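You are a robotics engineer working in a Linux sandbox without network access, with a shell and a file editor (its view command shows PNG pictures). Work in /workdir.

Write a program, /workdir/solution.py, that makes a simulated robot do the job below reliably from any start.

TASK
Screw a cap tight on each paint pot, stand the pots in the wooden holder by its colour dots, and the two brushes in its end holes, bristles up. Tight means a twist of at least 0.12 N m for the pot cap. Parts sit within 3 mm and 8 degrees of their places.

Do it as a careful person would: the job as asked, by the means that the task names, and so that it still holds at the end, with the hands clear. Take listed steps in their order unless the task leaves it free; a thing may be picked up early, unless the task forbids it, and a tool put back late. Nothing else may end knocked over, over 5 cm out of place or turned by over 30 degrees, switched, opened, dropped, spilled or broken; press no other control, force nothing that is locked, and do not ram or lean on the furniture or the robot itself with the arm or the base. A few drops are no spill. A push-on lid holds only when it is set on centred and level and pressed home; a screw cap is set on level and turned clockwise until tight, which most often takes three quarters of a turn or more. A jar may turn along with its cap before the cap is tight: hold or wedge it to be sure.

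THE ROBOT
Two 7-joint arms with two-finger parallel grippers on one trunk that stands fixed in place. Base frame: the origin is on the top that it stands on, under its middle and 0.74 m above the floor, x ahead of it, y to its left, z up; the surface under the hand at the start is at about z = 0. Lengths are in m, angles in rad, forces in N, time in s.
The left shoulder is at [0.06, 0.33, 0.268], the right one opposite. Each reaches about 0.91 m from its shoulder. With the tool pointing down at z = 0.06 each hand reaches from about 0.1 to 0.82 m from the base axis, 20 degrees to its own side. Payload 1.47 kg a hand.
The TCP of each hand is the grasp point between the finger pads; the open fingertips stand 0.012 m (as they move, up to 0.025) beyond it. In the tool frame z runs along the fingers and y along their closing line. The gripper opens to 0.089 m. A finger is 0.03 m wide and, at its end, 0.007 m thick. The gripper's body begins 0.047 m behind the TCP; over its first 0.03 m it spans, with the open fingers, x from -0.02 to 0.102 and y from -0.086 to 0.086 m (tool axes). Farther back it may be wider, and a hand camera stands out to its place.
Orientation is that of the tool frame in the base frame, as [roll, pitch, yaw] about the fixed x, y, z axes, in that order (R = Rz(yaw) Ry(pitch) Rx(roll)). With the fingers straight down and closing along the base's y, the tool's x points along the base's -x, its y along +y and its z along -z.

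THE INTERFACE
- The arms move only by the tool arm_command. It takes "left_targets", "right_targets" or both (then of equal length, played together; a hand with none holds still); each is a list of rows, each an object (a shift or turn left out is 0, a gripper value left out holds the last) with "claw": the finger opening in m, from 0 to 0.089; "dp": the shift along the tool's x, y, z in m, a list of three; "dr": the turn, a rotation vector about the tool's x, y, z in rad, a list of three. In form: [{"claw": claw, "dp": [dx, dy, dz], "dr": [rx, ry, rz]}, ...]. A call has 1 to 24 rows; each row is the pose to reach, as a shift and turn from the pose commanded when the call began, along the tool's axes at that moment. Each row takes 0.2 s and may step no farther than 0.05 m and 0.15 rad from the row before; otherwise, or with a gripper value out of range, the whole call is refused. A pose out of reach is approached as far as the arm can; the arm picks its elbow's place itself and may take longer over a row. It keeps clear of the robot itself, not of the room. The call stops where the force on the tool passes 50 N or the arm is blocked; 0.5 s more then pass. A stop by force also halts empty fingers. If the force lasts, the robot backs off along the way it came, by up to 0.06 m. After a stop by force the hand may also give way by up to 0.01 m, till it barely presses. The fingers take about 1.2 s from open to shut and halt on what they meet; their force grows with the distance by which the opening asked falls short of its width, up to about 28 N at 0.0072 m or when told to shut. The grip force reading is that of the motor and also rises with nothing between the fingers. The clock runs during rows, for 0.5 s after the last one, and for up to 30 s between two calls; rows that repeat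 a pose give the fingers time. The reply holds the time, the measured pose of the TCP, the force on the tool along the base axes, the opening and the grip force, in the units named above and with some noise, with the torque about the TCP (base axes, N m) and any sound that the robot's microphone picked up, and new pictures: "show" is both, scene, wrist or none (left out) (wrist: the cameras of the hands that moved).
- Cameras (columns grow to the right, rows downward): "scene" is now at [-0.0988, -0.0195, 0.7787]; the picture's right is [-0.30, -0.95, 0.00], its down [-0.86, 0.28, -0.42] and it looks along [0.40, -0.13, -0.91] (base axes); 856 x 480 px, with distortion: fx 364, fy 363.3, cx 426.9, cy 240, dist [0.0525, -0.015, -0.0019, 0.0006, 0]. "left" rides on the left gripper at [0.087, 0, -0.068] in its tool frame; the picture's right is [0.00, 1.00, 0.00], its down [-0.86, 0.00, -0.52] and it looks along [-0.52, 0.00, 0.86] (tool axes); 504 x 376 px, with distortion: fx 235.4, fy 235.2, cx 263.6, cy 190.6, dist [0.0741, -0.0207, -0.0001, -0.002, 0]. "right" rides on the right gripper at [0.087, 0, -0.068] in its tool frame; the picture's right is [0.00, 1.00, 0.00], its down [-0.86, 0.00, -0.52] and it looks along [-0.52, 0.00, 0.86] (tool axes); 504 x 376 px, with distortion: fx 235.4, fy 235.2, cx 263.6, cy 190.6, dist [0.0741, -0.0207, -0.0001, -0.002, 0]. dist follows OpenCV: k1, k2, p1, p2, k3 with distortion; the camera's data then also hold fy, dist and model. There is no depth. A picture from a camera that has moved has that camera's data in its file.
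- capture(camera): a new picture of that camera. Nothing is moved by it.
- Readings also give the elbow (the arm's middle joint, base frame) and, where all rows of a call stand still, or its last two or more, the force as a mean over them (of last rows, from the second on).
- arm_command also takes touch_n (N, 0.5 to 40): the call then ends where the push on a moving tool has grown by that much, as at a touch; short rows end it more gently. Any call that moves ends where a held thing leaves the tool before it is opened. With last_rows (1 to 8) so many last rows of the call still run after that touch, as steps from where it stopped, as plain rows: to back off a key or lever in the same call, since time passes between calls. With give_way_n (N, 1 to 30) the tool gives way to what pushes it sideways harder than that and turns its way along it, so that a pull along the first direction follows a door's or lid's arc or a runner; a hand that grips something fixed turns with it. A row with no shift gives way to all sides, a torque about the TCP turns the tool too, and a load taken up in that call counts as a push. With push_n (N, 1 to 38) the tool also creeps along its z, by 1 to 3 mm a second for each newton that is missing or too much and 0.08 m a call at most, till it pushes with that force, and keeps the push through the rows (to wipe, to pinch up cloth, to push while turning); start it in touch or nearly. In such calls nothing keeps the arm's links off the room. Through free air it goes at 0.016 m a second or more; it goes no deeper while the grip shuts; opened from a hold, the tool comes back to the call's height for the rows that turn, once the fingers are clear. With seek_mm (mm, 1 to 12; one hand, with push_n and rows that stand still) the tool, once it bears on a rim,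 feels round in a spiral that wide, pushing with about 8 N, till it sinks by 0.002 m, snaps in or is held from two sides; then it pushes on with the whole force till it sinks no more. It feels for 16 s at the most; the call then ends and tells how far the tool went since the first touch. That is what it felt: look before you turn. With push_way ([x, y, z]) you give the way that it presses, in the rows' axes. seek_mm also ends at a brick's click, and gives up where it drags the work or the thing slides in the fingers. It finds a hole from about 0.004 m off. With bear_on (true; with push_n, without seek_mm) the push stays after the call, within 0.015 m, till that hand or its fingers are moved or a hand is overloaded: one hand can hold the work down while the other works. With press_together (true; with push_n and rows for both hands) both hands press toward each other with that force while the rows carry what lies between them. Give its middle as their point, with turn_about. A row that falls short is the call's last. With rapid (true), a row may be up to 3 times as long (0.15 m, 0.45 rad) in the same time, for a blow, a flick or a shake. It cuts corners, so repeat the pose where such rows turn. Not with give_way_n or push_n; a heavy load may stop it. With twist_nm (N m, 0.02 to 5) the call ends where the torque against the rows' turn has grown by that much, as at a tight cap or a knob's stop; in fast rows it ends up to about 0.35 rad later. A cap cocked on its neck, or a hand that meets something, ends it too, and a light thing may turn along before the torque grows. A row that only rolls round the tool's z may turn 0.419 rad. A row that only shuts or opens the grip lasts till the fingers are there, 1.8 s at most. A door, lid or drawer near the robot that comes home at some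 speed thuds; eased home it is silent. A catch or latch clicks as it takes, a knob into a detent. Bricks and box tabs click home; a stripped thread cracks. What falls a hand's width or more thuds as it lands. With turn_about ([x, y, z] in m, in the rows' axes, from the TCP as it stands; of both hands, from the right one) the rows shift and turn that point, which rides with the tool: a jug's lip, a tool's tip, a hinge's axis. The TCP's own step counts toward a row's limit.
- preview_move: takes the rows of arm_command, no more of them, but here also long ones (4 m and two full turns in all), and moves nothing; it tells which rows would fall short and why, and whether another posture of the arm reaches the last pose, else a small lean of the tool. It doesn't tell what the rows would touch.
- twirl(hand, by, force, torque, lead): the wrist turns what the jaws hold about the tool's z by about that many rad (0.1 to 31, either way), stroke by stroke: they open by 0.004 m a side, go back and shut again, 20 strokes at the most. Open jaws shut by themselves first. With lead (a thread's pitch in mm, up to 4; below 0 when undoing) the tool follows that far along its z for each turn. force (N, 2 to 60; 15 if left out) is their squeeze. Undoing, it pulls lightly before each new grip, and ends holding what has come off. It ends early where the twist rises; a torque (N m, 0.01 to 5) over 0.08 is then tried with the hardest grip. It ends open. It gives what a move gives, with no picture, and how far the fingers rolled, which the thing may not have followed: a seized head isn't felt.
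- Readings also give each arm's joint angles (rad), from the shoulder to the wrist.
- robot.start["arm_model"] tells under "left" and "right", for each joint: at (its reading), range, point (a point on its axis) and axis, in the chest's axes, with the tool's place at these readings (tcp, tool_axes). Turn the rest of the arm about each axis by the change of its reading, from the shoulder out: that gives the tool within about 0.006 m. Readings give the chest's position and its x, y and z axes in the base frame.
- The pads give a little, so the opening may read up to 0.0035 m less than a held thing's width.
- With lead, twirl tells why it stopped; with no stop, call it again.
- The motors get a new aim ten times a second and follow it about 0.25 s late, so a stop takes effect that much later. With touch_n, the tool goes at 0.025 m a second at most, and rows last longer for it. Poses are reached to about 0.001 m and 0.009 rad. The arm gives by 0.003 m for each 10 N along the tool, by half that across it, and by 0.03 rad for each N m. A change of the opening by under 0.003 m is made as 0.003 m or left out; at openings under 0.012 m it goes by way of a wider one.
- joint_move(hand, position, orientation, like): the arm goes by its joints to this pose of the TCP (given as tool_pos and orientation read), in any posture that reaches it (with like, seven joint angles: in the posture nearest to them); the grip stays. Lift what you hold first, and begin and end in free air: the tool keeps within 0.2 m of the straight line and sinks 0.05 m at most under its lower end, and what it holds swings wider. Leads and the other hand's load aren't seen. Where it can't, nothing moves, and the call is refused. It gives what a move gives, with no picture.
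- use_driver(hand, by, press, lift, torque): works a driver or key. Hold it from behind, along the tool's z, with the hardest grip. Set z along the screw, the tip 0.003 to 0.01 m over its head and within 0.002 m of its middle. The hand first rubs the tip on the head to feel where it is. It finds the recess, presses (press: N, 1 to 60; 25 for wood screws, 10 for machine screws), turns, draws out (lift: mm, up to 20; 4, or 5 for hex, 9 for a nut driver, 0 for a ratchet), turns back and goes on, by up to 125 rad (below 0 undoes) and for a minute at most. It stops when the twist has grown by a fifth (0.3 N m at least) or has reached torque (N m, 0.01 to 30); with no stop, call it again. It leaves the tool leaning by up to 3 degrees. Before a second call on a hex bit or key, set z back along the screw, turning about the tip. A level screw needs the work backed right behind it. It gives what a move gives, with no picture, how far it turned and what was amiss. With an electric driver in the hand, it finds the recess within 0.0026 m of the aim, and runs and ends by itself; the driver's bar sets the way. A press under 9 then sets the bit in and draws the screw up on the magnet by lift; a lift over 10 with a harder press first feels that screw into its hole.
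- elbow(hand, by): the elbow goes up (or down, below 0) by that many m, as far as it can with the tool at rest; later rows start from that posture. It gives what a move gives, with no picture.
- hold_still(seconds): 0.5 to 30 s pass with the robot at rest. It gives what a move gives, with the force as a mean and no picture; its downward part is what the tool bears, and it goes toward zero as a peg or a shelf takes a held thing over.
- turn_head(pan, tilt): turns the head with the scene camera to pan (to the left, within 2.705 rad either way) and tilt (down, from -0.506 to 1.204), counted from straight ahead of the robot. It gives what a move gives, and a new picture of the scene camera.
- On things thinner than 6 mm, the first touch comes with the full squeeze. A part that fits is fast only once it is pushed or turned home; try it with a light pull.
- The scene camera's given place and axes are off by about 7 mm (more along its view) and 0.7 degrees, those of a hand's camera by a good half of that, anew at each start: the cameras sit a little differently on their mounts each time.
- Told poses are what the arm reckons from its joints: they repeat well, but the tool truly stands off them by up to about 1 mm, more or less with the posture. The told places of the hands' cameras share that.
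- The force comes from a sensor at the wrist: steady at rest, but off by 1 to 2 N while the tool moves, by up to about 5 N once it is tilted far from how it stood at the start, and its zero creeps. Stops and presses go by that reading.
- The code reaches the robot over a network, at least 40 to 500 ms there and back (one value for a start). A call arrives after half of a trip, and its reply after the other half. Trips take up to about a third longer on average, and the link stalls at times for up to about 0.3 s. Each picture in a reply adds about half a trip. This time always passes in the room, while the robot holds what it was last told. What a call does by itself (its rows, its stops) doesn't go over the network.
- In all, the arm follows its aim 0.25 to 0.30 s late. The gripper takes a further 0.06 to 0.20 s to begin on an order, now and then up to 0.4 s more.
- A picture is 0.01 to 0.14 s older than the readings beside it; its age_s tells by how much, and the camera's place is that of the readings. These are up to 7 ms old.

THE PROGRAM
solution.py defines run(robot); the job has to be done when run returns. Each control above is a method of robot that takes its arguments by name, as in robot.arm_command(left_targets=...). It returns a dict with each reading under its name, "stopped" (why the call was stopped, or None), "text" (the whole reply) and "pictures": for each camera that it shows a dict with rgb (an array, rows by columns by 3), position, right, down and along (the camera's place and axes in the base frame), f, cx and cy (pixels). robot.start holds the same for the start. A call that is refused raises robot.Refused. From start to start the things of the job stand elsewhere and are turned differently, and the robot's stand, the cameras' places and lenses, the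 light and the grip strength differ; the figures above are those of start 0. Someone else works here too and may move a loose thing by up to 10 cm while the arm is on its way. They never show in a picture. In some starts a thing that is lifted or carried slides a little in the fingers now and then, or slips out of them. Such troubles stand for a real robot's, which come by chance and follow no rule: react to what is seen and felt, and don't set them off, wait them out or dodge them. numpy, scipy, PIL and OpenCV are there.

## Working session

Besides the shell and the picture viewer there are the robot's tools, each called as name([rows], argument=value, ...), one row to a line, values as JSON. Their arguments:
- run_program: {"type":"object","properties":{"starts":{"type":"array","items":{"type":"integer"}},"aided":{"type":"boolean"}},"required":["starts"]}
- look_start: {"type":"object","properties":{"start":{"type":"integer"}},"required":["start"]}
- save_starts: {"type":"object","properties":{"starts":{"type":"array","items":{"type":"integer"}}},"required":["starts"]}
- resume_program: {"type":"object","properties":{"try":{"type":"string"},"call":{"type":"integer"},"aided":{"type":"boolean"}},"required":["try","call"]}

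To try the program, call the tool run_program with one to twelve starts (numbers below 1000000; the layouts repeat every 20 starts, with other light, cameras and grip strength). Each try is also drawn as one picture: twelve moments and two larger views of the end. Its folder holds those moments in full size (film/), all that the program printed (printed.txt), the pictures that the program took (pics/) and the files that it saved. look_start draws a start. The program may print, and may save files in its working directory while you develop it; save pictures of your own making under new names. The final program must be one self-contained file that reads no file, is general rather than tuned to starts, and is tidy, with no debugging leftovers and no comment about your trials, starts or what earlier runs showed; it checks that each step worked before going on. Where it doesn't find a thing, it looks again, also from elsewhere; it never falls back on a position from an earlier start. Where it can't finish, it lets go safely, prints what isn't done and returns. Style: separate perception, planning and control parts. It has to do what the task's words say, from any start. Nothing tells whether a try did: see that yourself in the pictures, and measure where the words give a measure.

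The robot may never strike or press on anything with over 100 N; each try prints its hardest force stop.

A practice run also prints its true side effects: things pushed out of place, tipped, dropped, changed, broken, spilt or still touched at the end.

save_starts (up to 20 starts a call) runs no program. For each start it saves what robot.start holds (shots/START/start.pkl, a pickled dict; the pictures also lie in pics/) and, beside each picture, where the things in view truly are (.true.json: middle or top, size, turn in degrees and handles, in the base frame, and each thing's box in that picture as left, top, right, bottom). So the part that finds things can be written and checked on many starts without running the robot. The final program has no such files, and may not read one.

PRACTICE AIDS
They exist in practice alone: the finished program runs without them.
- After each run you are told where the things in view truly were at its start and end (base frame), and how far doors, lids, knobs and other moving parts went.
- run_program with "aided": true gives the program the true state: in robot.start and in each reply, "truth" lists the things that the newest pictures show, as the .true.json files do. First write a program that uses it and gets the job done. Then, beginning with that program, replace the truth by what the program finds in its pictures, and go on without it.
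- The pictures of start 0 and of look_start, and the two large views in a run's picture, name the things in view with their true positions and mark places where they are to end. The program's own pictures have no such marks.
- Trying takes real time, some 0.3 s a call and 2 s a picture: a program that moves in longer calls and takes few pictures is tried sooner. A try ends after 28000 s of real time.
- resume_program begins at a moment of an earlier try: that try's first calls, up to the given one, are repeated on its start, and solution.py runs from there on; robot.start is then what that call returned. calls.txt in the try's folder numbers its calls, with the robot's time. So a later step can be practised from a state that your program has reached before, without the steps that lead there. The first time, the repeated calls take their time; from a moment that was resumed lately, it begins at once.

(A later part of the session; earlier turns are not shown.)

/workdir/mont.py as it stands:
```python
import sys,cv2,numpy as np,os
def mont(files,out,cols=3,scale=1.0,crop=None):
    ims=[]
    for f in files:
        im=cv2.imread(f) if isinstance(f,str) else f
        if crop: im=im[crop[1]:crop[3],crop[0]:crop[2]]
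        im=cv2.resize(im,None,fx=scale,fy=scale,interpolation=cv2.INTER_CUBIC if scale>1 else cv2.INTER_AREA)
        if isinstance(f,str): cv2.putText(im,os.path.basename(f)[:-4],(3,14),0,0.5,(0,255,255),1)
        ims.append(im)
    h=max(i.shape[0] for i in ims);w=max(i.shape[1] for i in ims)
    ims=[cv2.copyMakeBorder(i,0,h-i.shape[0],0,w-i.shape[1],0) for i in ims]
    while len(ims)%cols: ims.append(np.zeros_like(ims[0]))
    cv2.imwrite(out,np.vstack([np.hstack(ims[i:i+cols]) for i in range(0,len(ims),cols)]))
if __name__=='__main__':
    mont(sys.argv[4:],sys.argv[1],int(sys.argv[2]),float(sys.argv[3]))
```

View /workdir/m.png

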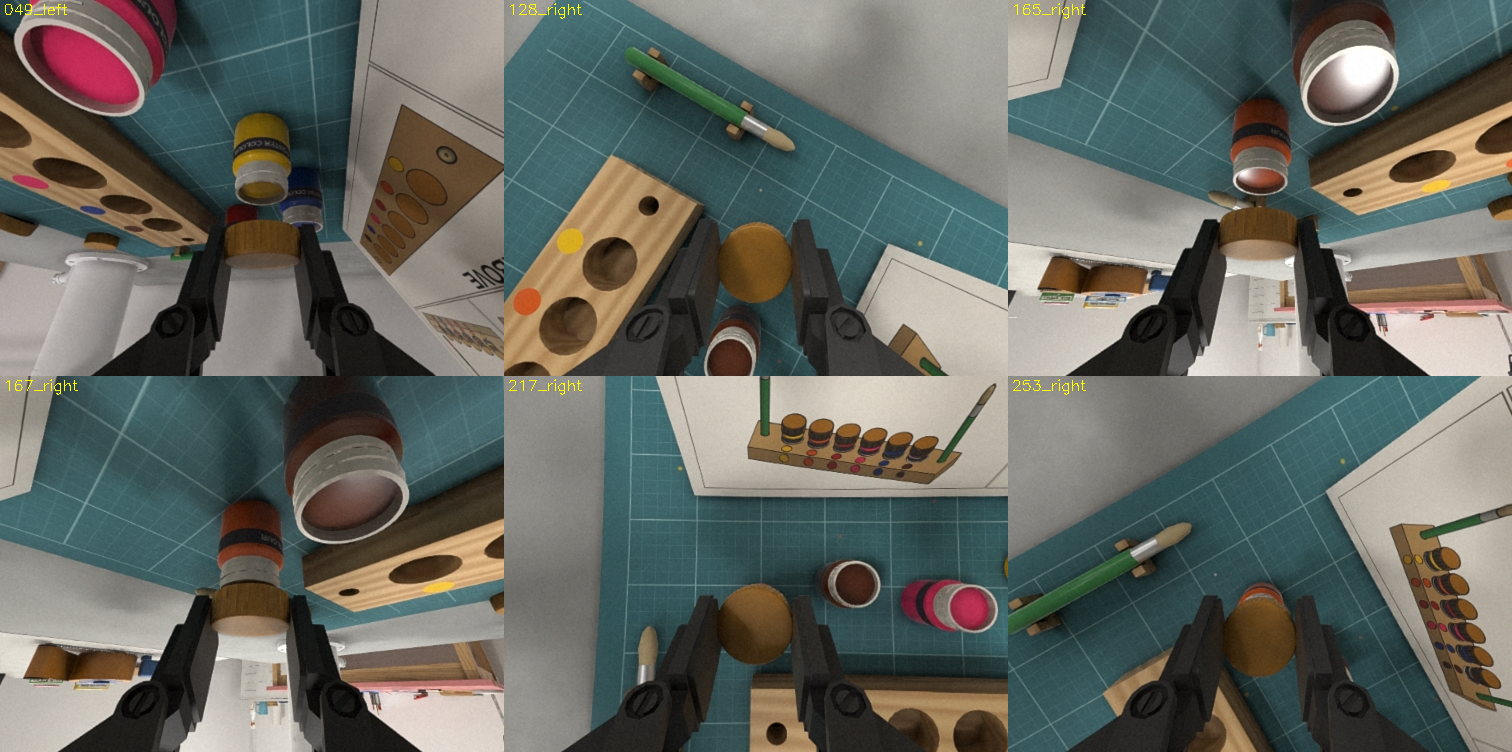

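```bash
cd /workdir; grep -v "travel\|line_up\|let_go\|take_again\|#[0-9]* *take \|lift \|place \|stop arm_command stopped in row.*changed" runs/013_start9/log.txt | cut -c1-150 | sed -n 17,260p | grep -v "^         " | awk 'NR<=150'
```

```text
  35.2 #27  >>> cap the yellow pot
  73.8 #33    track: cap [ 257.  -108.    15.5] t0 err [-0.   1.  -0.5] tilt 0
  80.6 #36    clasp: left 0.0341 tool [ 256.6 -107.9   35.8]
  81.8 #38    check_load: grip [ 2.3  0.5 19. ] z [ -2.4   0.5 -57.2] cap [ 256.9 -109.2   56.4] t3 err [-0.1 -0.2  1.4] tilt 0
  84.0 #40      check_load: grip [ 2.7  0.3 18.6] z [ -2.6   0.5 -57.2] cap [ 460.4 -107.7   82.7] t1 err [0.4 0.3 1.7] tilt 2
  84.0 #40      track: yellow pot0 [ 458.6 -108.    31. ] t0 err [-0.4  1.  -0. ] tilt 0
  85.2 #42  >>> setback while trying to cap the yellow pot: the cap is not seen in the fingers
  85.2 #42  clear_hands 
  85.2 #42    put_back 
  92.7 #46  survey 
 118.5 #66    take_stock: holder [357.  -75.1  33. ] 0.1 ['yellow', 'orange', 'red', 'pink', 'blue', 'brown']
 118.5 #66  >>> cap the yellow pot
 150.5 #70    track: cap [ 257.3 -108.7   15.5] t0 err [-0.7  1.3 -0.5] tilt 0
 157.4 #73    clasp: left 0.0345 tool [ 257.9 -107.8   34.9]
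 158.6 #75    check_load: grip [ 1.4  0.4 19.5] z [  0.1   0.2 -57.3] cap [ 256.1 -108.4   55.7] t1 err [ 0.1  0.6 -0.3] tilt 0
 160.7 #77      check_load: grip [ 0.7  0.8 20.1] z [  0.5   1.  -57.3] cap [ 461.  -107.    81.3] t1 err [ 0.   1.  -0.7] tilt 0
 160.7 #77      track: yellow pot0 [ 459.4 -108.1   31. ] t0 err [ 0.4  0.9 -0. ] tilt 0
 161.9 #79      check_load: grip [ 1.1  0.8 19.8] z [  0.4   1.5 -57.3] cap [ 460.1 -108.7   63.9] t1 err [ 0.1  1.3 -0.1] tilt 1
 161.9 #79      track: yellow pot0 [ 458.9 -108.4   31. ] t0 err [-0.1  0.6 -0. ] tilt 0
 163.8 #80    lower: True off [-0.2  0.5  0.9] F [0.1 0.1 0.3]
 166.0 #82  >>> tighten the yellow pot
 174.3 #88    track: yellow pot1 [ 458.6 -108.8   34.1] t0 err [ 0.6 -0.8 -0. ] tilt 0
 178.7 #91    clasp: right 0.0345 tool [ 457.9 -108.5   69.4]
 178.7 #91  run_down 
 190.7 #98      clasp: right 0.0345 tool [ 458.4 -108.    67.5]
 202.9 #105      clasp: right 0.0345 tool [ 458.7 -108.7   66.2]
 210.8 #110    check_load: grip [-0.8 -0.7 32.3] z [ -0.8   0.5 -57.3] yellow pot2 [ 458.6 -109.3   72.1] t1 err [ 0.6 -0.3 -0.1] tilt 0
 213.7 #112  check_load: grip [-0.8 -0.8 32.4] z [  0.2  -0.4 -57.3] yellow pot2 [270.  -50.8 182.8] t1 err [ 0.  -0.8  0.6] tilt 0
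 217.7 #115  check_load: grip [-0.8 -0.8 32.3] z [  0.4  -0.5 -57.3] yellow pot2 [270.  -50.7 182.7] t1 err [ 0.  -0.7  0.5] tilt 0
 224.3 #117  clasp: left 0.0316 tool [269.8 -39.7 171.2]
 224.3 #117  tighten 
 232.2 #124  check_load: grip [-1.4 -0.8 32.8] z [ -0.3  -0.7 -57.3] yellow pot2 [269.1 -50.5 182.5] t1 err [-0.9 -0.5 -0.7] tilt 0
 235.0 #125  put_back 
 241.9 #129  >>> cap the orange pot
 249.6 #132    track: cap [240.1 131.4  15.5] t0 err [ 0.1 -0.6 -0.5] tilt 0
 256.7 #135    clasp: right 0.0341 tool [240.3 131.4  35.3]
 257.9 #137    check_load: grip [-1.  -0.8 20.5] z [  0.8  -0.7 -57.3] cap [240.4 131.1  54.9] t1 err [-0.6 -0.9 -0.1] tilt 0
 260.4 #139      check_load: grip [ 0.  -0.7 19. ] z [ -2.1  -0.2 -57.3] cap [483.1 123.1  83.7] t3 err [ 0.1 -0.9  0.7] tilt 1
 260.4 #139      track: orange pot0 [481.1 124.3  31. ] t0 err [ 0.1 -0.7 -0. ] tilt 0
 261.9 #141      check_load: grip [-0.3 -0.8 19.4] z [ -1.5  -0.2 -57.3] cap [482.4 124.2  63.2] t1 err [ 0.4 -0.8  0.2] tilt 2
 261.9 #141      track: orange pot0 [481.  124.6  31. ] t0 err [ 0.  -0.4 -0. ] tilt 0
 263.8 #142    lower: True off [-0.2  0.   1.3] F [0.2 0.4 0.4]
 266.1 #144  >>> tighten the orange pot
 273.1 #149    track: orange pot1 [481.5 123.3  34.1] t0 err [ 0.5 -0.7 -0. ] tilt 0
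 277.2 #152    clasp: right 0.0341 tool [481.9 123.   69.6]
 277.2 #152  run_down 
 287.8 #157      clasp: right 0.0345 tool [482.1 123.3  67.2]
 297.9 #162      clasp: right 0.0341 tool [481.8 123.1  67.1]
 308.0 #167      clasp: right 0.0341 tool [482.4 123.1  66.3]
 314.7 #171    check_load: grip [-2.5 -0.6 32. ] z [  0.6   0.3 -57.3] orange pot2 [481.2 121.7  73. ] t0 err [ 1.2 -0.3  1.8] tilt 0
 317.4 #173  check_load: grip [-2.4 -0.6 32. ] z [  0.2   0.2 -57.3] orange pot2 [270.7 -53.1 182.6] t1 err [ 0.7 -0.1  1.4] tilt 0
 320.2 #175  check_load: grip [-2.5 -0.6 32. ] z [  0.2   0.2 -57.3] orange pot2 [271.  -52.7 182.6] t1 err [0.  0.3 1.4] tilt 0
 327.0 #177  clasp: left 0.0316 tool [270.7 -41.2 171.7]
 327.0 #177  tighten 
 342.2 #187      clasp: right 0.0341 tool [270.2 -50.5 214.2]
 347.6 #192  check_load: grip [-3.3 -0.8 33.6] z [  0.6  -0.6 -57.3] orange pot2 [269.3 -53.6 180.2] t1 err [ 0.3 -0.7 -0. ] tilt 0
 350.5 #193  put_back 
 357.7 #197  >>> cap the red pot
 369.0 #203    track: cap [ 220.9 -242.4   15.5] t0 err [-0.1  0.6 -0.5] tilt 0
 375.4 #206    clasp: left 0.0345 tool [ 221.1 -244.3   38.4]
 376.5 #208    check_load: grip [-7.1  0.4 21.8] z [ 16.5   0.1 -54.9] cap [ 220.5 -241.8   55.2] t1 err [-0.5  1.2  0.2] tilt 0
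 378.7 #210      check_load: grip [-6.5  0.6 21.3] z [ 16.1   0.  -55. ] cap [ 459.5 -231.5   81.6] t0 err [-0.5  0.5  0.6] tilt 1
 378.7 #210      track: red pot0 [ 458.3 -230.5   31. ] t0 err [-0.7  0.5 -0. ] tilt 0
 379.9 #212      check_load: grip [-6.4  0.6 21.2] z [ 16.    0.2 -55. ] cap [ 459.2 -229.1   63.6] t0 err [ 0.2 -0.1  0.6] tilt 1
 379.9 #212      track: red pot0 [ 458.5 -230.2   30.9] t0 err [-0.5  0.8 -0.1] tilt 0
 382.0 #213    lower: True off [-0.7 -0.4  1.6] F [-0.2  0.2  1.1]
 384.3 #215  >>> tighten the red pot
 392.1 #220    track: red pot1 [ 458.2 -230.3   34.1] t0 err [ 0.2 -0.3 -0. ] tilt 0
 396.0 #223    clasp: right 0.0341 tool [ 457.7 -230.    68.4]
 396.0 #223  run_down 
 407.9 #230      clasp: right 0.0341 tool [ 458.8 -230.2   66.8]
 420.0 #237      clasp: right 0.0341 tool [ 458.5 -230.    65.5]
 428.1 #242    check_load: grip [-0.4 -0.5 31.7] z [  0.4  -0.  -57.3] red pot2 [ 459.1 -230.9   72.1] t0 err [0.1 0.1 0.9] tilt 0
 432.8 #244  check_load: grip [-0.6 -0.7 31.9] z [  0.2  -0.2 -57.3] red pot2 [271.4 -51.1 183. ] t0 err [-0.6 -1.1 -0.2] tilt 0
 436.8 #247  check_load: grip [-0.6 -0.7 31.9] z [ -0.   -0.4 -57.3] red pot2 [271.2 -51.2 182.6] t0 err [ 0.2 -1.2  0.4] tilt 0
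 443.4 #249  clasp: left 0.0316 tool [271.4 -39.2 171.3]
 443.4 #249  tighten 
 450.3 #255  check_load: grip [-1.  -0.7 32.2] z [ -1.2  -0.2 -57.3] red pot2 [270.7 -50.6 182.8] t1 err [-0.2 -0.7 -0.4] tilt 0
 453.1 #256  put_back 
 462.1 #260  >>> cap the pink pot
 469.3 #263    track: cap [216.5  -1.5  15.5] t0 err [ 0.5 -0.5 -0.5] tilt 0
 476.0 #266    clasp: right 0.0345 tool [216.3  -2.2  35.5]
 477.4 #268    check_load: grip [-1.7 -0.6 19.1] z [ -1.7  -0.  -57.3] cap [216.2  -1.5  56.2] t2 err [ 0.2 -0.5  0.2] tilt 0
 480.5 #270      check_load: grip [-1.6 -0.6 19. ] z [ -1.7   0.2 -57.3] cap [457.8 -40.4  81.9] t1 err [-0.2 -0.4  0.9] tilt 2
 480.5 #270  >>> setback while trying to cap the pink pot: the pink pot is not where it was
 480.5 #270  clear_hands 
 480.5 #270    put_back 
 488.1 #274  survey 
 516.0 #294    take_stock: holder [357.  -74.8  33. ] 0.0 ['yellow', 'orange', 'red', 'pink', 'blue', 'brown']
 516.0 #294  >>> cap the pink pot
 545.5 #297    track: cap [216.1  -0.6  15.5] t0 err [ 0.1 -0.6 -0.5] tilt 0
 552.0 #300    clasp: right 0.0341 tool [215.2  -0.7  36. ]
 553.1 #302    check_load: grip [-0.9 -0.8 21.6] z [  1.2  -0.1 -57.3] cap [216.2  -1.1  54.8] t1 err [ 0.2 -1.1 -1.2] tilt 0
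 555.9 #304      check_load: grip [-0.6 -0.9 21.3] z [  1.   -0.6 -57.3] cap [494.1 -86.5  81.7] t1 err [ 0.1 -1.5 -1.3] tilt 2
 555.9 #304      track: pink pot0 [492.8 -86.5  31. ] t0 err [-0.2 -0.5 -0. ] tilt 0
 557.1 #306      check_load: grip [-1.1 -1.  21.5] z [  1.4  -1.  -57.3] cap [493.5 -87.4  63.3] t1 err [-0.5 -1.4 -0.7] tilt 1
 557.1 #306      track: pink pot0 [492.7 -86.5  31. ] t0 err [-0.3 -0.5 -0. ] tilt 0
 559.2 #307    lower: True off [-0.  -0.  -0.1] F [0.3 0.6 0.3]
 561.5 #309  >>> tighten the pink pot
 570.9 #315    track: pink pot1 [494.2 -84.7  34.1] t0 err [ 0.2  0.3 -0. ] tilt 0
 575.2 #318    clasp: left 0.0341 tool [494.2 -84.7  67.8]
 575.2 #318  run_down 
 582.1 #323      clasp: left 0.0341 tool [494.2 -84.9  67.9]
 589.5 #328      clasp: left 0.0341 tool [494.3 -85.1  67.6]
 596.8 #333      clasp: left 0.0345 tool [494.6 -85.   67.3]
 603.8 #338      clasp: left 0.0341 tool [494.6 -84.8  66.6]
 610.9 #343      clasp: left 0.0341 tool [495.  -84.4  66.8]
 618.2 #348      clasp: left 0.0345 tool [494.5 -84.7  66.3]
 625.7 #353      clasp: left 0.0341 tool [494.9 -84.9  66. ]
 630.2 #357    check_load: grip [ 2.4  0.5 30.5] z [  0.    0.  -57.3] pink pot2 [491.9 -84.1  75.7] t0 err [-2.1  0.9  3.5] tilt 0
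 633.6 #359  check_load: grip [ 2.6  0.6 30.2] z [  1.6   0.1 -57.3] pink pot2 [269.4  49.3 183.4] t1 err [-0.6 -1.7  4.2] tilt 0
 637.6 #362  check_load: grip [ 2.6  0.6 30.2] z [  1.5   0.1 -57.3] pink pot2 [269.8  48.9 183.7] t1 err [-0.2 -1.1  3.5] tilt 0
 644.3 #364  clasp: right 0.0316 tool [269.9  37.4 172.5]
 644.3 #364  tighten 
 657.3 #373      clasp: left 0.0341 tool [270.3  50.7 213.1]
 671.7 #383      clasp: left 0.0341 tool [270.4  50.6 212.7]
 682.4 #391  check_load: grip [ 0.7  0.6 32.6] z [  0.7   0.5 -57.3] pink pot2 [269.9  50.6 178.7] t1 err [-0.1  0.6  0.5] tilt 0
 685.2 #392  put_back 
 693.0 #396  >>> cap the blue pot
 701.5 #401    track: cap [ 264.7 -176.3   15.5] t0 err [-0.3  0.7 -0.5] tilt 0
 708.1 #404    clasp: left 0.0341 tool [ 265.2 -177.    35.4]
 709.3 #406    check_load: grip [ 0.4  0.4 20.1] z [  0.3   0.1 -57.3] cap [ 264.7 -175.9   55.7] t1 err [-0.3  1.1 -0.3] tilt 0
 711.3 #408      check_load: grip [-0.   0.8 20.5] z [  0.8   0.6 -57.3] cap [ 460.3 -176.4   81.2] t1 err [ 0.3  1.6 -0.8] tilt 1
 711.3 #408      track: blue pot0 [ 459.  -176.5   30.9] t0 err [-0.   0.5 -0.1] tilt 0
 713.3 #410      check_load: grip [-0.3  0.8 20.7] z [  1.    0.9 -57.3] cap [ 459.4 -175.    63.5] t1 err [ 0.4  2.  -0.5] tilt 1
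 713.3 #410      track: blue pot0 [ 459.  -176.5   31. ] t0 err [-0.   0.5 -0. ] tilt 0
 715.5 #411    lower: True off [0.3 0.1 0.3] F [0.1 0.1 1. ]
 717.8 #413  >>> tighten the blue pot
 724.2 #418    track: blue pot1 [ 458.3 -177.5   34.1] t0 err [-0.7  0.5 -0. ] tilt 0
 728.5 #422    track: blue pot1 [ 458.9 -176.7   35.6] t1 err [-0.1  1.3  1.5] tilt 0
 732.8 #425    clasp: left 0.0341 tool [ 459.3 -177.3   69.7]
 732.8 #425  run_down 
 745.3 #432      clasp: left 0.0341 tool [ 459.3 -176.8   68.4]
 758.1 #439      clasp: left 0.0335 tool [ 458.7 -176.7   67.4]
 770.2 #446      clasp: left 0.0335 tool [ 459.2 -176.5   65.1]
 778.1 #451    check_load: grip [-0.5  0.3 32. ] z [  0.7   0.3 -57.3] blue pot2 [ 459.3 -175.5   72.3] t1 err [-0.7  0.5  0.1] tilt 0
 781.1 #453  check_load: grip [-0.4  0.4 31.9] z [  0.1   0.4 -57.3] blue pot2 [269.8  51.  183.8] t0 err [-0.2 -0.   0.6] tilt 0
 784.0 #455  check_load: grip [-0.4  0.5 31.9] z [  0.    0.7 -57.3] blue pot2 [269.8  51.  183.8] t1 err [-0.2 -0.   0.6] tilt 0
 790.5 #457  clasp: right 0.0316 tool [270.1  39.3 172.5]
 790.5 #457  tighten 
 799.6 #465  check_load: grip [-0.8  0.5 32.3] z [  0.3   0.8 -57.3] blue pot2 [270.3  51.7 183.1] t1 err [-0.7  1.7 -0.1] tilt 0
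 802.5 #466  put_back 
 810.0 #470  >>> cap the brown pot
 818.5 #475    track: cap [286.7  45.9  15.5] t0 err [-0.3  0.9 -0.5] tilt 0
 825.0 #478    clasp: left 0.0341 tool [286.5  45.4  35.7]
 826.3 #480    check_load: grip [-0.7  0.6 21. ] z [  1.4   0.6 -57.3] cap [288.2  46.5  54.8] t2 err [ 0.2  0.5 -0.2] tilt 0
 828.2 #482      check_load: grip [-0.9  0.7 21.2] z [  1.6   0.8 -57.3] cap [460.1  29.3  81.8] t0 err [ 0.1  1.3 -1.2] tilt 1
 828.2 #482      track: brown pot0 [459.1  28.6  31. ] t0 err [ 0.1  0.6 -0. ] tilt 0
 829.5 #484      check_load: grip [-0.4  0.7 20.8] z [  1.3   1.2 -57.3] cap [459.   28.5  64.1] t0 err [-0.   1.5 -0.9] tilt 2
 829.5 #484      track: brown pot0 [459.   28.4  30.9] t0 err [-0.   0.4 -0.1] tilt 0
```

```bash
cd /workdir; awk '$1+0>900 || /^         /' runs/013_start9/log.txt | awk '/>>> stand the yellow/{f=1} f' | grep -v "line_up\|let_go\|take_again\|#[0-9]* *take \|lift \|place \|stop arm_command stopped in row.*changed\|check_load" | cut -c1-140 | grep -v "^         " | head -110
```

```text
 915.5 #537  >>> stand the yellow pot in the holder
 915.5 #537    travel l [ 458.3 -108.3   64.2] az-135 tilt0 c0.15 o52 q[ 0.8  0.6  0.   1.7 -0.   0.8 -1.5]
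 923.8 #542    track: yellow pot2 [ 458.3 -107.5   32.2] t0 err [ 0.3  0.5 -0. ] tilt 0
 929.6 #545    clasp: left 0.0341 tool [ 458.7 -107.8   64.2]
 930.8 #547    travel l [365.   30.4  70.4] az-135 tilt0 c0.06 o46 q[ 0.8  0.1  0.   2.4  0.   0.6 -1.6]
 932.6 #549      track: holder [356.6 -74.3  33. ] -0.04
 933.8 #551      track: holder [356.5 -74.3  33. ] -0.06
 936.5 #552    lower: True off [-0.4  0.1  0.2] F [-0.2  0.1  0.8]
 938.8 #554  >>> stand the orange pot in the holder
 938.8 #554    travel l [479.7 121.2  64.2] az-90 tilt0 c0.09 o52 q[ 0.5  0.3  0.   2.2 -0.   0.6 -1.1]
 945.4 #557    track: orange pot2 [479.4 121.4  32.1] t0 err [-0.6  0.4 -0.1] tilt 0
 951.2 #560    clasp: left 0.0345 tool [479.3 121.   64.2]
 952.4 #562    travel l [363.8 -11.5  70.6] az-105 tilt0 c0.03 o46 q[ 0.8  0.2  0.   2.3 -0.   0.6 -1. ]
 954.9 #564      track: holder [356.7 -74.   33. ] -0.07
 956.0 #566      track: holder [356.7 -74.   33. ] -0.04
 958.8 #567    lower: True off [ 0.3 -0.3 -0.1] F [-0.3  0.2  1. ]
 961.1 #569  >>> stand the red pot in the holder
 961.1 #569    travel l [340. 390. 250.] az0 tilt0 c0.00 o88 q[-0.2 -0.7  0.   2.6 -0.   1.3 -0.2]
 968.0 #571    travel r [ 458.6 -231.3   64.2] az60 tilt0 c0.15 o52 q[ 0.2  0.1  0.   2.5 -0.   0.6 -0.8]
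 972.1 #575    track: red pot2 [ 458.7 -231.5   32.1] t0 err [-0.3 -0.5 -0.1] tilt 0
 977.6 #578    clasp: right 0.0341 tool [ 458.7 -232.1   64.7]
 978.8 #580    travel r [364.6 -53.2  71.5] az90 tilt1 c0.04 o46 q[ 0.7  0.1  0.   2.5  0.   0.6 -0.9]
 981.4 #582      track: holder [357.3 -75.7  33. ] 0.04
 982.6 #584      track: holder [357.  -75.8  33. ] 0.06
 985.3 #585    lower: True off [-0.7  0.1 -0.3] F [-0.1  0.2 -0.2]
 987.6 #587  >>> stand the pink pot in the holder
 987.6 #587    travel r [493.5 -84.5  64. ] az75 tilt0 c0.09 o52 q[ 0.5  0.3  0.   2.1 -0.   0.7 -0.8]
 993.3 #590    track: pink pot2 [494.4 -82.8  32.1] t0 err [ 0.4 -0.8 -0.1] tilt 0
 998.9 #593    clasp: right 0.0345 tool [494.2 -82.7  64.1]
1000.1 #595    travel r [365.  -96.6  70.1] az90 tilt1 c0.06 o46 q[ 0.6  0.   0.   2.5  0.   0.6 -0.9]
1001.9 #597      track: holder [357.1 -75.8  33. ] 0.07
1003.1 #599      track: holder [357.4 -75.7  33. ] 0.07
1005.4 #602      track: holder [357.5 -75.7  33. ] 0.15
1005.4 #602    lower: False off [ 0.4 -0.2 22.2] F [-0.3  0.2 -0.7]
1008.2 #603    lower: True off [ 0.1  0.4 -0.1] F [-0.2  0.5  0.3]
1010.5 #605  >>> stand the blue pot in the holder
1010.5 #605    travel r [ 458.7 -174.7   64. ] az75 tilt0 c0.07 o52 q[ 0.4  0.1  0.   2.4 -0.   0.6 -0.9]
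1016.4 #608    track: blue pot2 [ 459.8 -175.3   32.1] t0 err [-0.2 -0.3 -0.1] tilt 0
1022.2 #611    clasp: right 0.0345 tool [ 459.2 -175.4   64.7]
1023.4 #613    travel r [ 365.7 -138.5   71.3] az90 tilt1 c0.05 o46 q[ 0.6 -0.1  0.   2.6  0.   0.6 -1. ]
1024.8 #615      track: holder [357.8 -75.7  33. ] 0.26
1025.9 #617      track: holder [357.9 -75.7  33. ] 0.25
1028.4 #620      track: holder [358.2 -75.4  33. ] 0.38
1028.4 #620    lower: False off [-0.5 -0.8 22.1] F [ 0.   0.4 -0.4]
1030.8 #623      track: holder [358.2 -75.8  33. ] 0.37
1030.8 #623    lower: False off [ 0.5  0.3 22.5] F [-0.1  0.2 -0.2]
1033.5 #624    lower: True off [-0.7  0.1 -0.2] F [-0.2  0.5  0.8]
1035.9 #626  >>> stand the brown pot in the holder
1035.9 #626    travel r [458.1  30.4  63.7] az105 tilt0 c0.11 o52 q[ 0.7  0.4  0.   2.  -0.   0.7 -1.1]
1042.3 #629    track: brown pot2 [458.5  30.1  32.1] t0 err [ 0.5 -0.9 -0.1] tilt 0
1048.0 #632    clasp: right 0.0341 tool [458.8  30.   64.4]
1049.2 #634    travel r [ 366.7 -180.4   71.2] az90 tilt1 c0.08 o46 q[ 0.4 -0.1  0.   2.7  0.   0.6 -1.1]
1051.8 #636      track: holder [357.9 -75.6  33. ] 0.36
1053.0 #638      track: holder [358.2 -75.8  33. ] 0.33
1055.3 #641      track: holder [358.7 -75.8  33. ] 0.40
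1055.3 #641    lower: False off [-0.7 -0.5 22.6] F [-0.2  0.7 -0.9]
1057.8 #644      track: holder [358.7 -75.7  33. ] 0.49
1057.8 #644    lower: False off [ 0.1  0.8 21.6] F [-0.2  0.4 -0.8]
1060.5 #645    lower: True off [ 0.  -0.  -0.2] F [-0.5  0.4  0.5]
1062.9 #647  >>> stand a brush in the first end hole
1062.9 #647    travel r [358.4 161.2  40.6] az0 tilt26 c2.40 o30 q[0.9 0.8 0.  1.4 0.4 1.2 0.7]
1070.2 #652    track: brush [356.  159.5  21.2] t89 err [-2.  -0.5 -3.8] tilt 90
1076.2 #655    clasp: right 0.0116 tool [357.3 159.7  40. ]
1077.4 #657    travel r [353.4  82.5  85.8] az-46 tilt67 c1.49 o24 q[ 1.3  0.8  0.   1.6 -0.9  1.6  2.5]
1083.4 #661      track: holder [359.1 -76.9  33. ] 0.48
1084.6 #663      track: holder [359.1 -76.7  33. ] 0.48
1086.9 #666      track: holder [359.4 -76.7  33. ] 0.48
1086.9 #666    lower: False off [-0.   0.  22.2] F [-0.8  0.  -0.1]
1089.2 #669      track: holder [359.4 -76.8  33. ] 0.48
1089.2 #669    lower: False off [-0.2  0.4 22. ] F [-0.7  0.  -0.4]
1091.5 #672      track: holder [359.5 -76.7  33. ] 0.49
1091.5 #672    lower: False off [-0.1  0.3 21.9] F [-0.5  0.1 -0.1]
1091.5 #672    feel_in 
1098.7 #674      stop arm_command stopped in row 2 (right hand): it sank and bears again, or is held fro
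1100.9 #676  >>> setback while trying to stand a brush in the first end hole: the right arm did not get there: out of reach
1100.9 #676  clear_hands 
1102.8 #678  >>> setback while trying to look at the kit: the right arm did not get there: out of reach
1102.8 #678  clear_hands 
1104.6 #680  >>> the hands could not be parked: the right arm did not get there: out of reach
1104.6 #680  >>> not done: stand the yellow pot in the holder; stand the orange pot in the holder; stand a brush in the second end hole
1104.6 #680  cpu 164.8
```

```bash
cd /workdir; awk '/>>> stand the yellow/{f=1} f' runs/013_start22/log.txt | grep -v "line_up\|let_go\|take_again\|#[0-9]* *take \|lift \|place \|stop arm_command stopped in row.*changed" | cut -c1-150 | head -60;  grep -n ">>>" runs/013_start22/log.txt | cut -c1-160
```

```text
 780.8 #471  >>> stand the yellow pot in the holder
 780.8 #471    travel r [487.  -49.2  64. ] az-45 tilt0 c0.17 o52 q[0.6 0.4 0.  2.1 0.  0.7 1.4]
 789.8 #476  >>> setback while trying to stand the yellow pot in the holder: the yellow pot is not where it was
 789.8 #476  clear_hands 
 791.9 #478  survey 
 791.9 #478    travel r [ 340.2 -487.3  250. ] az0 tilt0 c0.00 o88 q[-0.5 -0.5  0.   2.5 -0.   1.2 -0.5]
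 795.9 #481    travel l [357.  104.3 210. ] az52 tilt0 c0.11 o88 q[ 0.7 -0.3  0.   2.4  0.   1.   1.6]
 798.9 #483    travel l [317.  -25.7 210. ] az-17 tilt0 c0.05 o88 q[ 0.9 -0.1  0.   2.2  0.   1.   0.6]
 800.9 #485    travel l [357.   94.3 210. ] az-92 tilt0 c0.07 o88 q[ 0.7 -0.3  0.   2.4  0.   1.  -0.9]
 803.7 #487    travel l [377.  -35.7 210. ] az-166 tilt0 c0.06 o88 q[ 0.9  0.1  0.   2.   0.   1.1 -2. ]
 805.9 #489    travel l [340.  432.7 250. ] az0 tilt0 c0.00 o88 q[-0.4 -0.6  0.   2.5  0.   1.2 -0.4]
 808.7 #490    travel r [ 357.  -155.7  210. ] az-52 tilt0 c0.10 o88 q[ 0.5 -0.4  0.   2.5 -0.   1.1  1.4]
 811.7 #492    travel r [317.  -25.7 210. ] az17 tilt0 c0.05 o88 q[ 0.9 -0.2  0.   2.3 -0.   1.   0.6]
 813.6 #494    travel r [ 357.  -145.7  210. ] az92 tilt0 c0.07 o88 q[ 0.6 -0.4  0.   2.5 -0.   1.1 -1. ]
 816.4 #496    travel r [377.  -15.7 210. ] az166 tilt0 c0.06 o88 q[ 0.8 -0.1  0.   2.2  0.   1.  -2.1]
 818.5 #498    take_stock: holder [356.8 -25.7  33. ] 0.4 ['yellow', 'orange', 'red', 'pink', 'blue', 'brown']
         yellow pot2 [486.6 -49.5  32.1] t0 err [ 0.6 -0.5 -0.1] tilt 0
         orange pot2 [462.  140.9  32.1] t0 err [-1.  -1.1 -0.1] tilt 0
         red pot2 [ 426.9 -189.9   32.2] t0 err [-0.1 -0.9 -0. ] tilt 0
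         pink pot2 [482.9  15.7  32.2] t0 err [-1.1 -1.3 -0. ] tilt 0
         blue pot2 [ 458.6 -127.7   32.2] t0 err [ 0.6 -0.7 -0. ] tilt 0
         brown pot2 [461.7  76.9  32.1] t0 err [-0.3 -1.1 -0.1] tilt 0
         brush [356.8 209.5  23.8] t90 err [-1.2 -0.5 -1.2] tilt 90
         brush [ 358.1 -260.7   25.6] t90 err [ 0.1 -0.7  0.6] tilt 90
 818.5 #498  >>> stand the yellow pot in the holder
 818.5 #498    travel r [486.6 -49.5  64.2] az150 tilt0 c0.08 o52 q[ 0.6  0.4  0.   2.1  0.   0.7 -2. ]
 846.5 #501    track: yellow pot2 [487.1 -48.9  32.6] t1 err [1.2 0.1 0.4] tilt 0
 852.8 #504    clasp: right 0.0340 tool [486.9 -48.5  64.5]
 854.0 #506    check_load: grip [ 0.1  0.5 32.4] z [  0.9   0.5 -57.3] yellow pot2 [487.3 -47.3  72.3] t1 err [1.3 0.6 0.1] tilt 0
 854.0 #506    travel r [363.4  78.4  70.6] az165 tilt1 c0.04 o46 q[ 0.9  0.3  0.   2.1  0.   0.7 -2. ]
 856.7 #508      check_load: grip [-0.1  0.4 32.7] z [  0.6   0.5 -57.3] yellow pot2 [363.3  79.   77.6] t0 err [ 0.3 -0.   0.4] tilt 1
 856.7 #508      track: holder [357.8 -25.1  33. ] 0.13
 857.9 #510      check_load: grip [ 0.   0.5 32.6] z [  0.6   0.4 -57.3] yellow pot2 [364.8  79.5  60.4] t0 err [0.8 0.5 0.2] tilt 1
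 857.9 #510      track: holder [357.9 -25.   33. ] 0.15
 860.8 #511    lower: True off [0.5 0.5 0.2] F [ 0.7 -0.4  0.8]
 863.2 #513  >>> stand the orange pot in the holder
 863.2 #513    travel r [462.  140.9  64.2] az105 tilt0 c0.11 o52 q[ 0.9  0.7  0.   1.6  0.   0.9 -1. ]
 872.1 #518    track: orange pot2 [463.8 142.1  32.2] t0 err [ 0.8  0.1 -0. ] tilt 0
 878.0 #521    clasp: right 0.0340 tool [463.7 142.4  64.2]
 879.2 #523    check_load: grip [-0.5  0.4 32.3] z [  0.8   0.  -57.3] orange pot2 [465.2 142.   72.2] t1 err [1.2 0.  0. ] tilt 0
 879.2 #523    travel r [364.3  37.9  70.4] az105 tilt1 c0.07 o46 q[ 0.9  0.3  0.   2.2  0.   0.7 -1. ]
 881.6 #525      check_load: grip [-0.8  0.4 32.6] z [  0.7   0.4 -57.3] orange pot2 [364.1  38.3  78.4] t1 err [1.1 0.3 0.2] tilt 0
 881.6 #525      track: holder [357.8 -24.9  33. ] 0.03
 882.9 #527      check_load: grip [-0.5  0.4 32.4] z [  0.7   0.2 -57.3] orange pot2 [364.7  38.7  60. ] t0 err [ 0.7 -0.3 -0.2] tilt 1
 882.9 #527      track: holder [358.2 -24.8  33. ] 0.05
 885.5 #530      check_load: grip [-0.8  0.3 32.4] z [  0.8   0.7 -57.3] orange pot2 [365.2  37.2  60. ] t1 err [ 1.2 -0.9 -0.2] tilt 1
 885.5 #530      track: holder [358.  -24.8  33. ] -0.03
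 885.5 #530    lower: False off [ 0.7 -0.6 22.1] F [0.5 0.1 0. ]
 888.0 #533      check_load: grip [-0.9  0.3 32.5] z [  0.9   0.9 -57.3] orange pot2 [365.6  38.5  60.3] t0 err [ 1.6 -0.5  0.1] tilt 1
 888.0 #533      track: holder [358.4 -24.3  33. ] 0.01
 888.0 #533    lower: False off [-0.1 -0.8 21.9] F [ 0.4 -0.3 -0.2]
 890.8 #534    lower: True off [-0.6 -0.4 -0.5] F [-0.1 -0.1  1. ]
 893.2 #536  >>> stand the red pot in the holder
 893.2 #536    travel r [ 426.9 -189.9   64.2] az75 tilt0 c0.10 o52 q[ 0.4  0.   0.   2.5  0.   0.6 -0.9]
 900.1 #539    track: red pot2 [ 427.5 -189.2   32.2] t0 err [ 0.5 -0.2 -0. ] tilt 0
 906.0 #542    clasp: right 0.0344 tool [ 428.1 -189.1   64.6]
 907.2 #544    check_load: grip [-1.1  0.3 33. ] z [  0.8  -0.1 -57.3] red pot2 [ 428.3 -190.2   71.7] t1 err [ 1.3 -0.2 -0.5] tilt 0
 907.2 #544    travel r [365.2  -2.7  71.2] az90 tilt1 c0.05 o46 q[ 0.8  0.2  0.   2.3  0.   0.6 -0.8]
 909.7 #546      check_load: grip [-1.1  0.4 33. ] z [  0.6   0.2 -57.3] red pot2 [365.6  -3.   77.8] t0 err [ 0.6 -0.  -0.4] tilt 1
 909.7 #546      track: holder [357.8 -25.   33. ] -0.10
30:  35.4 #27  >>> cap the yellow pot
48:  86.6 #43  >>> tighten the yellow pot
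74: 163.7 #89  >>> cap the orange pot
91: 187.0 #104  >>> tighten the orange pot
123: 305.7 #178  >>> cap the red pot
141: 335.4 #196  >>> tighten the red pot
171: 439.6 #259  >>> cap the pink pot
188: 463.5 #276  >>> tighten the pink pot
214: 542.5 #322  >>> cap the blue pot
231: 567.2 #339  >>> tighten the blue pot
259: 665.4 #398  >>> cap the brown pot
277: 693.7 #416  >>> tighten the brown pot
305: 780.8 #471  >>> stand the yellow pot in the holder
308: 789.8 #476  >>> setback while trying to stand the yellow pot in the holder: the yellow pot is not where it was
330: 818.5 #498  >>> stand the yellow pot in the holder
347: 863.2 #513  >>> stand the orange pot in the holder
374: 893.2 #536  >>> stand the red pot in the holder
391: 916.1 #551  >>> stand the pink pot in the holder
408: 938.1 #566  >>> stand the blue pot in the holder
425: 959.1 #581  >>> stand the brown pot in the holder
442: 985.5 #598  >>> stand a brush in the first end hole
451:1001.5 #609  >>> setback while trying to stand a brush in the first end hole: joint_move was refused: it found no way there; nothing moved
477:1035.5 #633  >>> stand the yellow pot in the holder
489:1080.9 #645  >>> setback while trying to stand the yellow pot in the holder: the right arm did not get there: out of reach
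515:1112.2 #669  >>> stand the yellow pot in the holder
519:1149.0 #674  >>> setback while trying to stand the yellow pot in the holder: the yellow pot is not where it was
522:1154.5 #678  >>> not done: stand the yellow pot in the holder; stand the orange pot in the holder; stand the red pot in the holder; stand the pink pot in th
```

View /workdir/runs/013_start22/film.png

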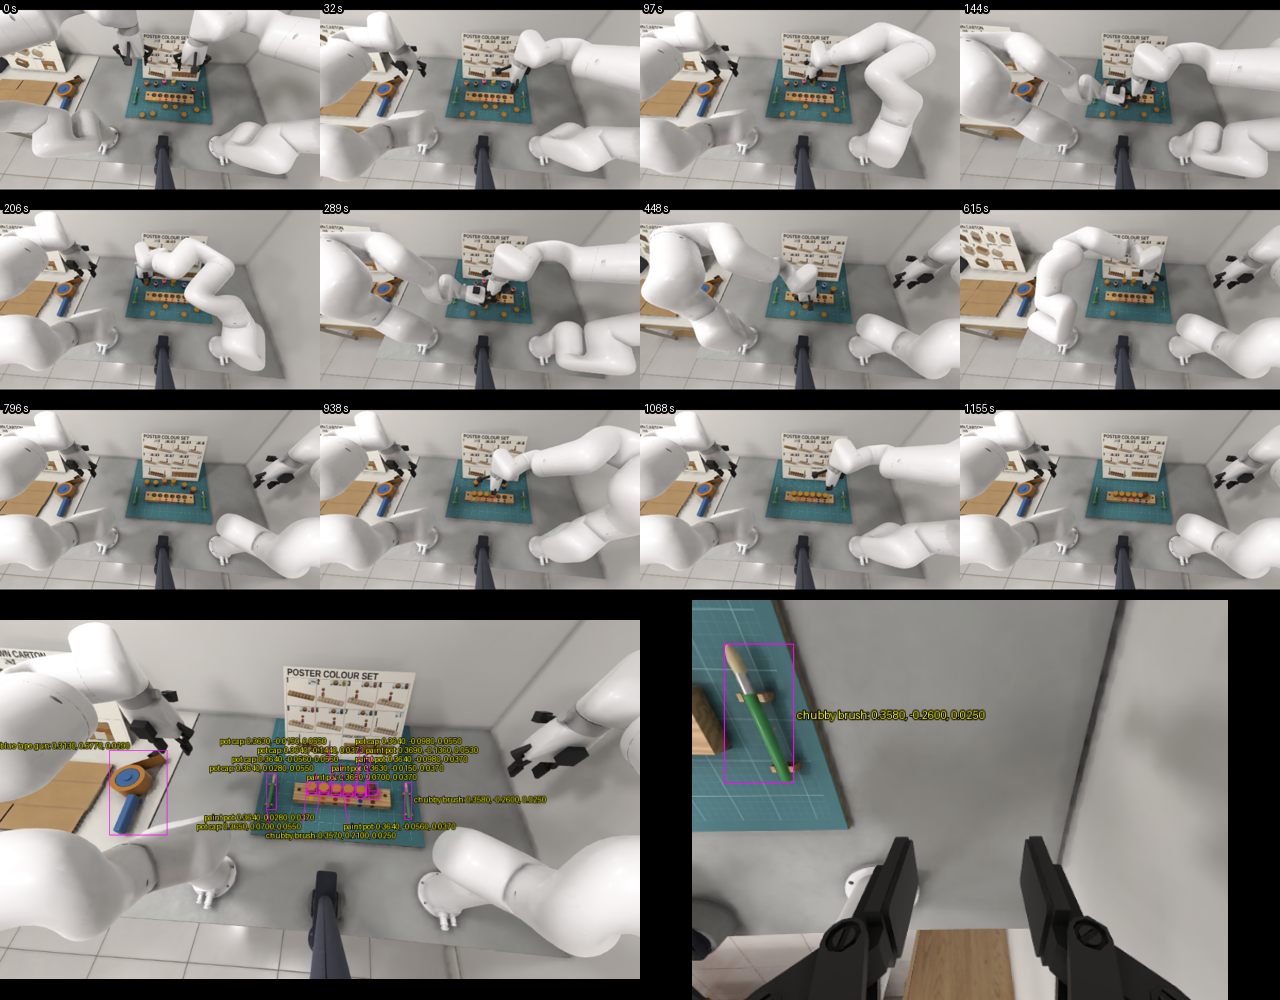

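```bash
cd /workdir; sed -n 442,522p runs/013_start22/log.txt | grep -v "az.* o88" | cut -c1-150; ls runs/013_start22/pics/*.png | sed 's/.*\///' | tail -42 | tr '\n' ' '
```

```text
 985.5 #598  >>> stand a brush in the first end hole
 985.5 #598  take 
 985.5 #598    travel r [359.7 204.   44.3] az7 tilt29 c2.48 o30 q[0.9 0.8 0.  1.5 0.6 1.  0.5]
 992.6 #603    track: brush [356.6 210.7  23.2] t91 err [-1.4  0.7 -1.8] tilt 90
 998.9 #606    clasp: right 0.0120 tool [360.4 204.8  43.4]
 998.9 #606  lift 
1000.1 #608    check_load: grip [ 5.7  0.4 18.5] z [ 51.8  -0.1 -24.6] brush [357.6 210.2  64.7] t90 err [ 0.6  0.2 -0.3] tilt 90
1000.1 #608  place 
1000.1 #608    travel r [352.4 137.1  88. ] az-45 tilt65 c1.38 o24 q[ 1.4  0.9  0.   1.3 -0.9  1.7  2.4]
1001.5 #609  >>> setback while trying to stand a brush in the first end hole: joint_move was refused: it found no way there; nothing moved
1001.5 #609  clear_hands 
1001.5 #609    put_back 
1001.5 #609      travel r [359.5 205.2  43.6] az7 tilt30 c2.22 o30 q[0.9 0.8 0.  1.5 0.6 1.1 0.5]
1005.6 #611      stop arm_command stopped in row 10 (right hand): the force on the tool changed by as mu
1005.6 #611      let_go 
1008.0 #613  survey 
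1035.5 #633    take_stock: holder [357.2 -25.4  33. ] 0.3 ['yellow', 'orange', 'red', 'pink', 'blue', 'brown']
         yellow pot2 [ 364.8 -129.7   38.2] t0 err [ 0.8 -0.7 -0. ] tilt 0
         orange pot2 [365.4 -87.5  38.1] t0 err [ 0.4 -0.5 -0.1] tilt 0
         red pot2 [364.7 -46.   38.1] t0 err [ 0.7  0.  -0.1] tilt 0
         pink pot2 [364.3  -4.4  38.1] t0 err [-0.7 -0.4 -0.1] tilt 0
         blue pot2 [363.6  38.   38.1] t0 err [-0.4 -1.  -0.1] tilt 0
         brown pot2 [363.9  79.3  38.1] t0 err [-0.1 -0.7 -0.1] tilt 0
         brush [356.4 209.   24. ] t90 err [-0.6 -1.  -1. ] tilt 90
         brush [ 358.1 -260.3   25.9] t90 err [ 0.1 -0.3  0.9] tilt 90
1035.5 #633  >>> stand the yellow pot in the holder
1035.5 #633  take 
1035.5 #633    travel r [ 364.8 -129.7   70.2] az90 tilt0 c0.40 o52 q[ 0.6 -0.   0.   2.6  0.   0.6 -1. ]
1070.0 #637    track: yellow pot2 [ 365.3 -128.8   38.2] t0 err [ 1.3  0.2 -0. ] tilt 0
1075.6 #640    clasp: right 0.0344 tool [ 365.4 -128.8   69.8]
1075.6 #640  lift 
1076.8 #642    check_load: grip [-0.8  0.5 31.9] z [  1.   -0.  -57.3] yellow pot2 [ 366.  -129.3   78.8] t1 err [ 1.  -0.3  0.6] tilt 0
1076.8 #642  place 
1076.8 #642    travel r [363.1  79.8  70.1] az105 tilt1 c0.37 o46 q[ 0.9  0.3  0.   2.1  0.   0.7 -0.9]
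1079.5 #643    line_up 
1079.5 #644      check_load: grip [-1.7  0.6 31.8] z [  1.7  -0.3 -57.3] yellow pot2 [365.2  82.   83.5] t1 err [ 1.3 -1.  -0.7] tilt 0
1079.5 #644      track: holder [358.3 -24.6  33. ] 0.02
1080.9 #645  >>> setback while trying to stand the yellow pot in the holder: the right arm did not get there: out of reach
1080.9 #645  clear_hands 
1080.9 #645    put_back 
1080.9 #645      travel r [ 365.3 -128.8   70.2] az90 tilt0 c0.32 o52 q[ 0.6 -0.   0.   2.6  0.   0.6 -1. ]
1084.1 #647      stop arm_command stopped in row 3 (right hand): the force on the tool changed by as muc
1084.1 #647      let_go 
1086.5 #649  survey 
1112.2 #669    take_stock: holder [356.8 -36.2  33. ] 0.2 ['yellow', 'orange', 'red', 'pink', 'blue', 'brown']
         yellow pot2 [364.4 -56.2  38.1] t0 err [ 0.4 -0.2 -0.1] tilt 0
         orange pot2 [364.4  69.2  38.1] t0 err [-0.6 -0.8 -0.1] tilt 0
         red pot2 [364.7 -97.8  38.2] t0 err [ 0.7  0.2 -0. ] tilt 0
         pink pot2 [363.3  26.6  38.1] t0 err [-0.7 -1.4 -0.1] tilt 0
         blue pot2 [362.6 -15.6  38.1] t0 err [-0.4 -0.6 -0.1] tilt 0
         brown pot1 [ 367.  -141.    62.5] t101 err [-0.6 -2.3 10.1] tilt 147
         brush [ 358.2 -260.2   25.8] t90 err [ 0.2 -0.2  0.8] tilt 90
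         brush [356.4 208.8  24.3] t90 err [-0.6 -1.2 -0.7] tilt 90
1112.2 #669  >>> stand the yellow pot in the holder
1112.2 #669  take 
1144.9 #670    travel l [364.4 -56.2  70.2] az-90 tilt0 c0.52 o52 q[ 0.9  0.3  0.   2.1  0.   0.7 -0.7]
1149.0 #674  >>> setback while trying to stand the yellow pot in the holder: the yellow pot is not where it was
1149.0 #674  clear_hands 
1154.5 #678  >>> not done: stand the yellow pot in the holder; stand the orange pot in the holder; stand the red pot in the holder; stand the pink pot
578_right.png 581_right.png 588_right.png 593_right.png 595_right.png 597_right.png 603_right.png 608_right.png 610_right.png 612_right.png 619_right.png 624_right.png 626_right.png 628_right.png 636_right.png 641_right.png 643_right.png 645_right.png 654_right.png 659_right.png 668_scene.png 670_left.png 672_left.png 674_left.png 676_left.png 679_right.png 681_right.png 683_right.png 685_right.png 690_right.png 695_right.png 697_right.png 705_scene.png 707_left.png 709_left.png 711_left.png 713_left.png 716_right.png 718_right.png 720_right.png 722_right.png 728_left.png 
```

```bash
cd /workdir; P=runs/013_start22/pics; python3 mont.py m.png 3 1.0 $P/672_left.png $P/676_left.png $P/683_right.png $P/690_right.png $P/697_right.png $P/718_right.png
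```

```text
(no output)
```

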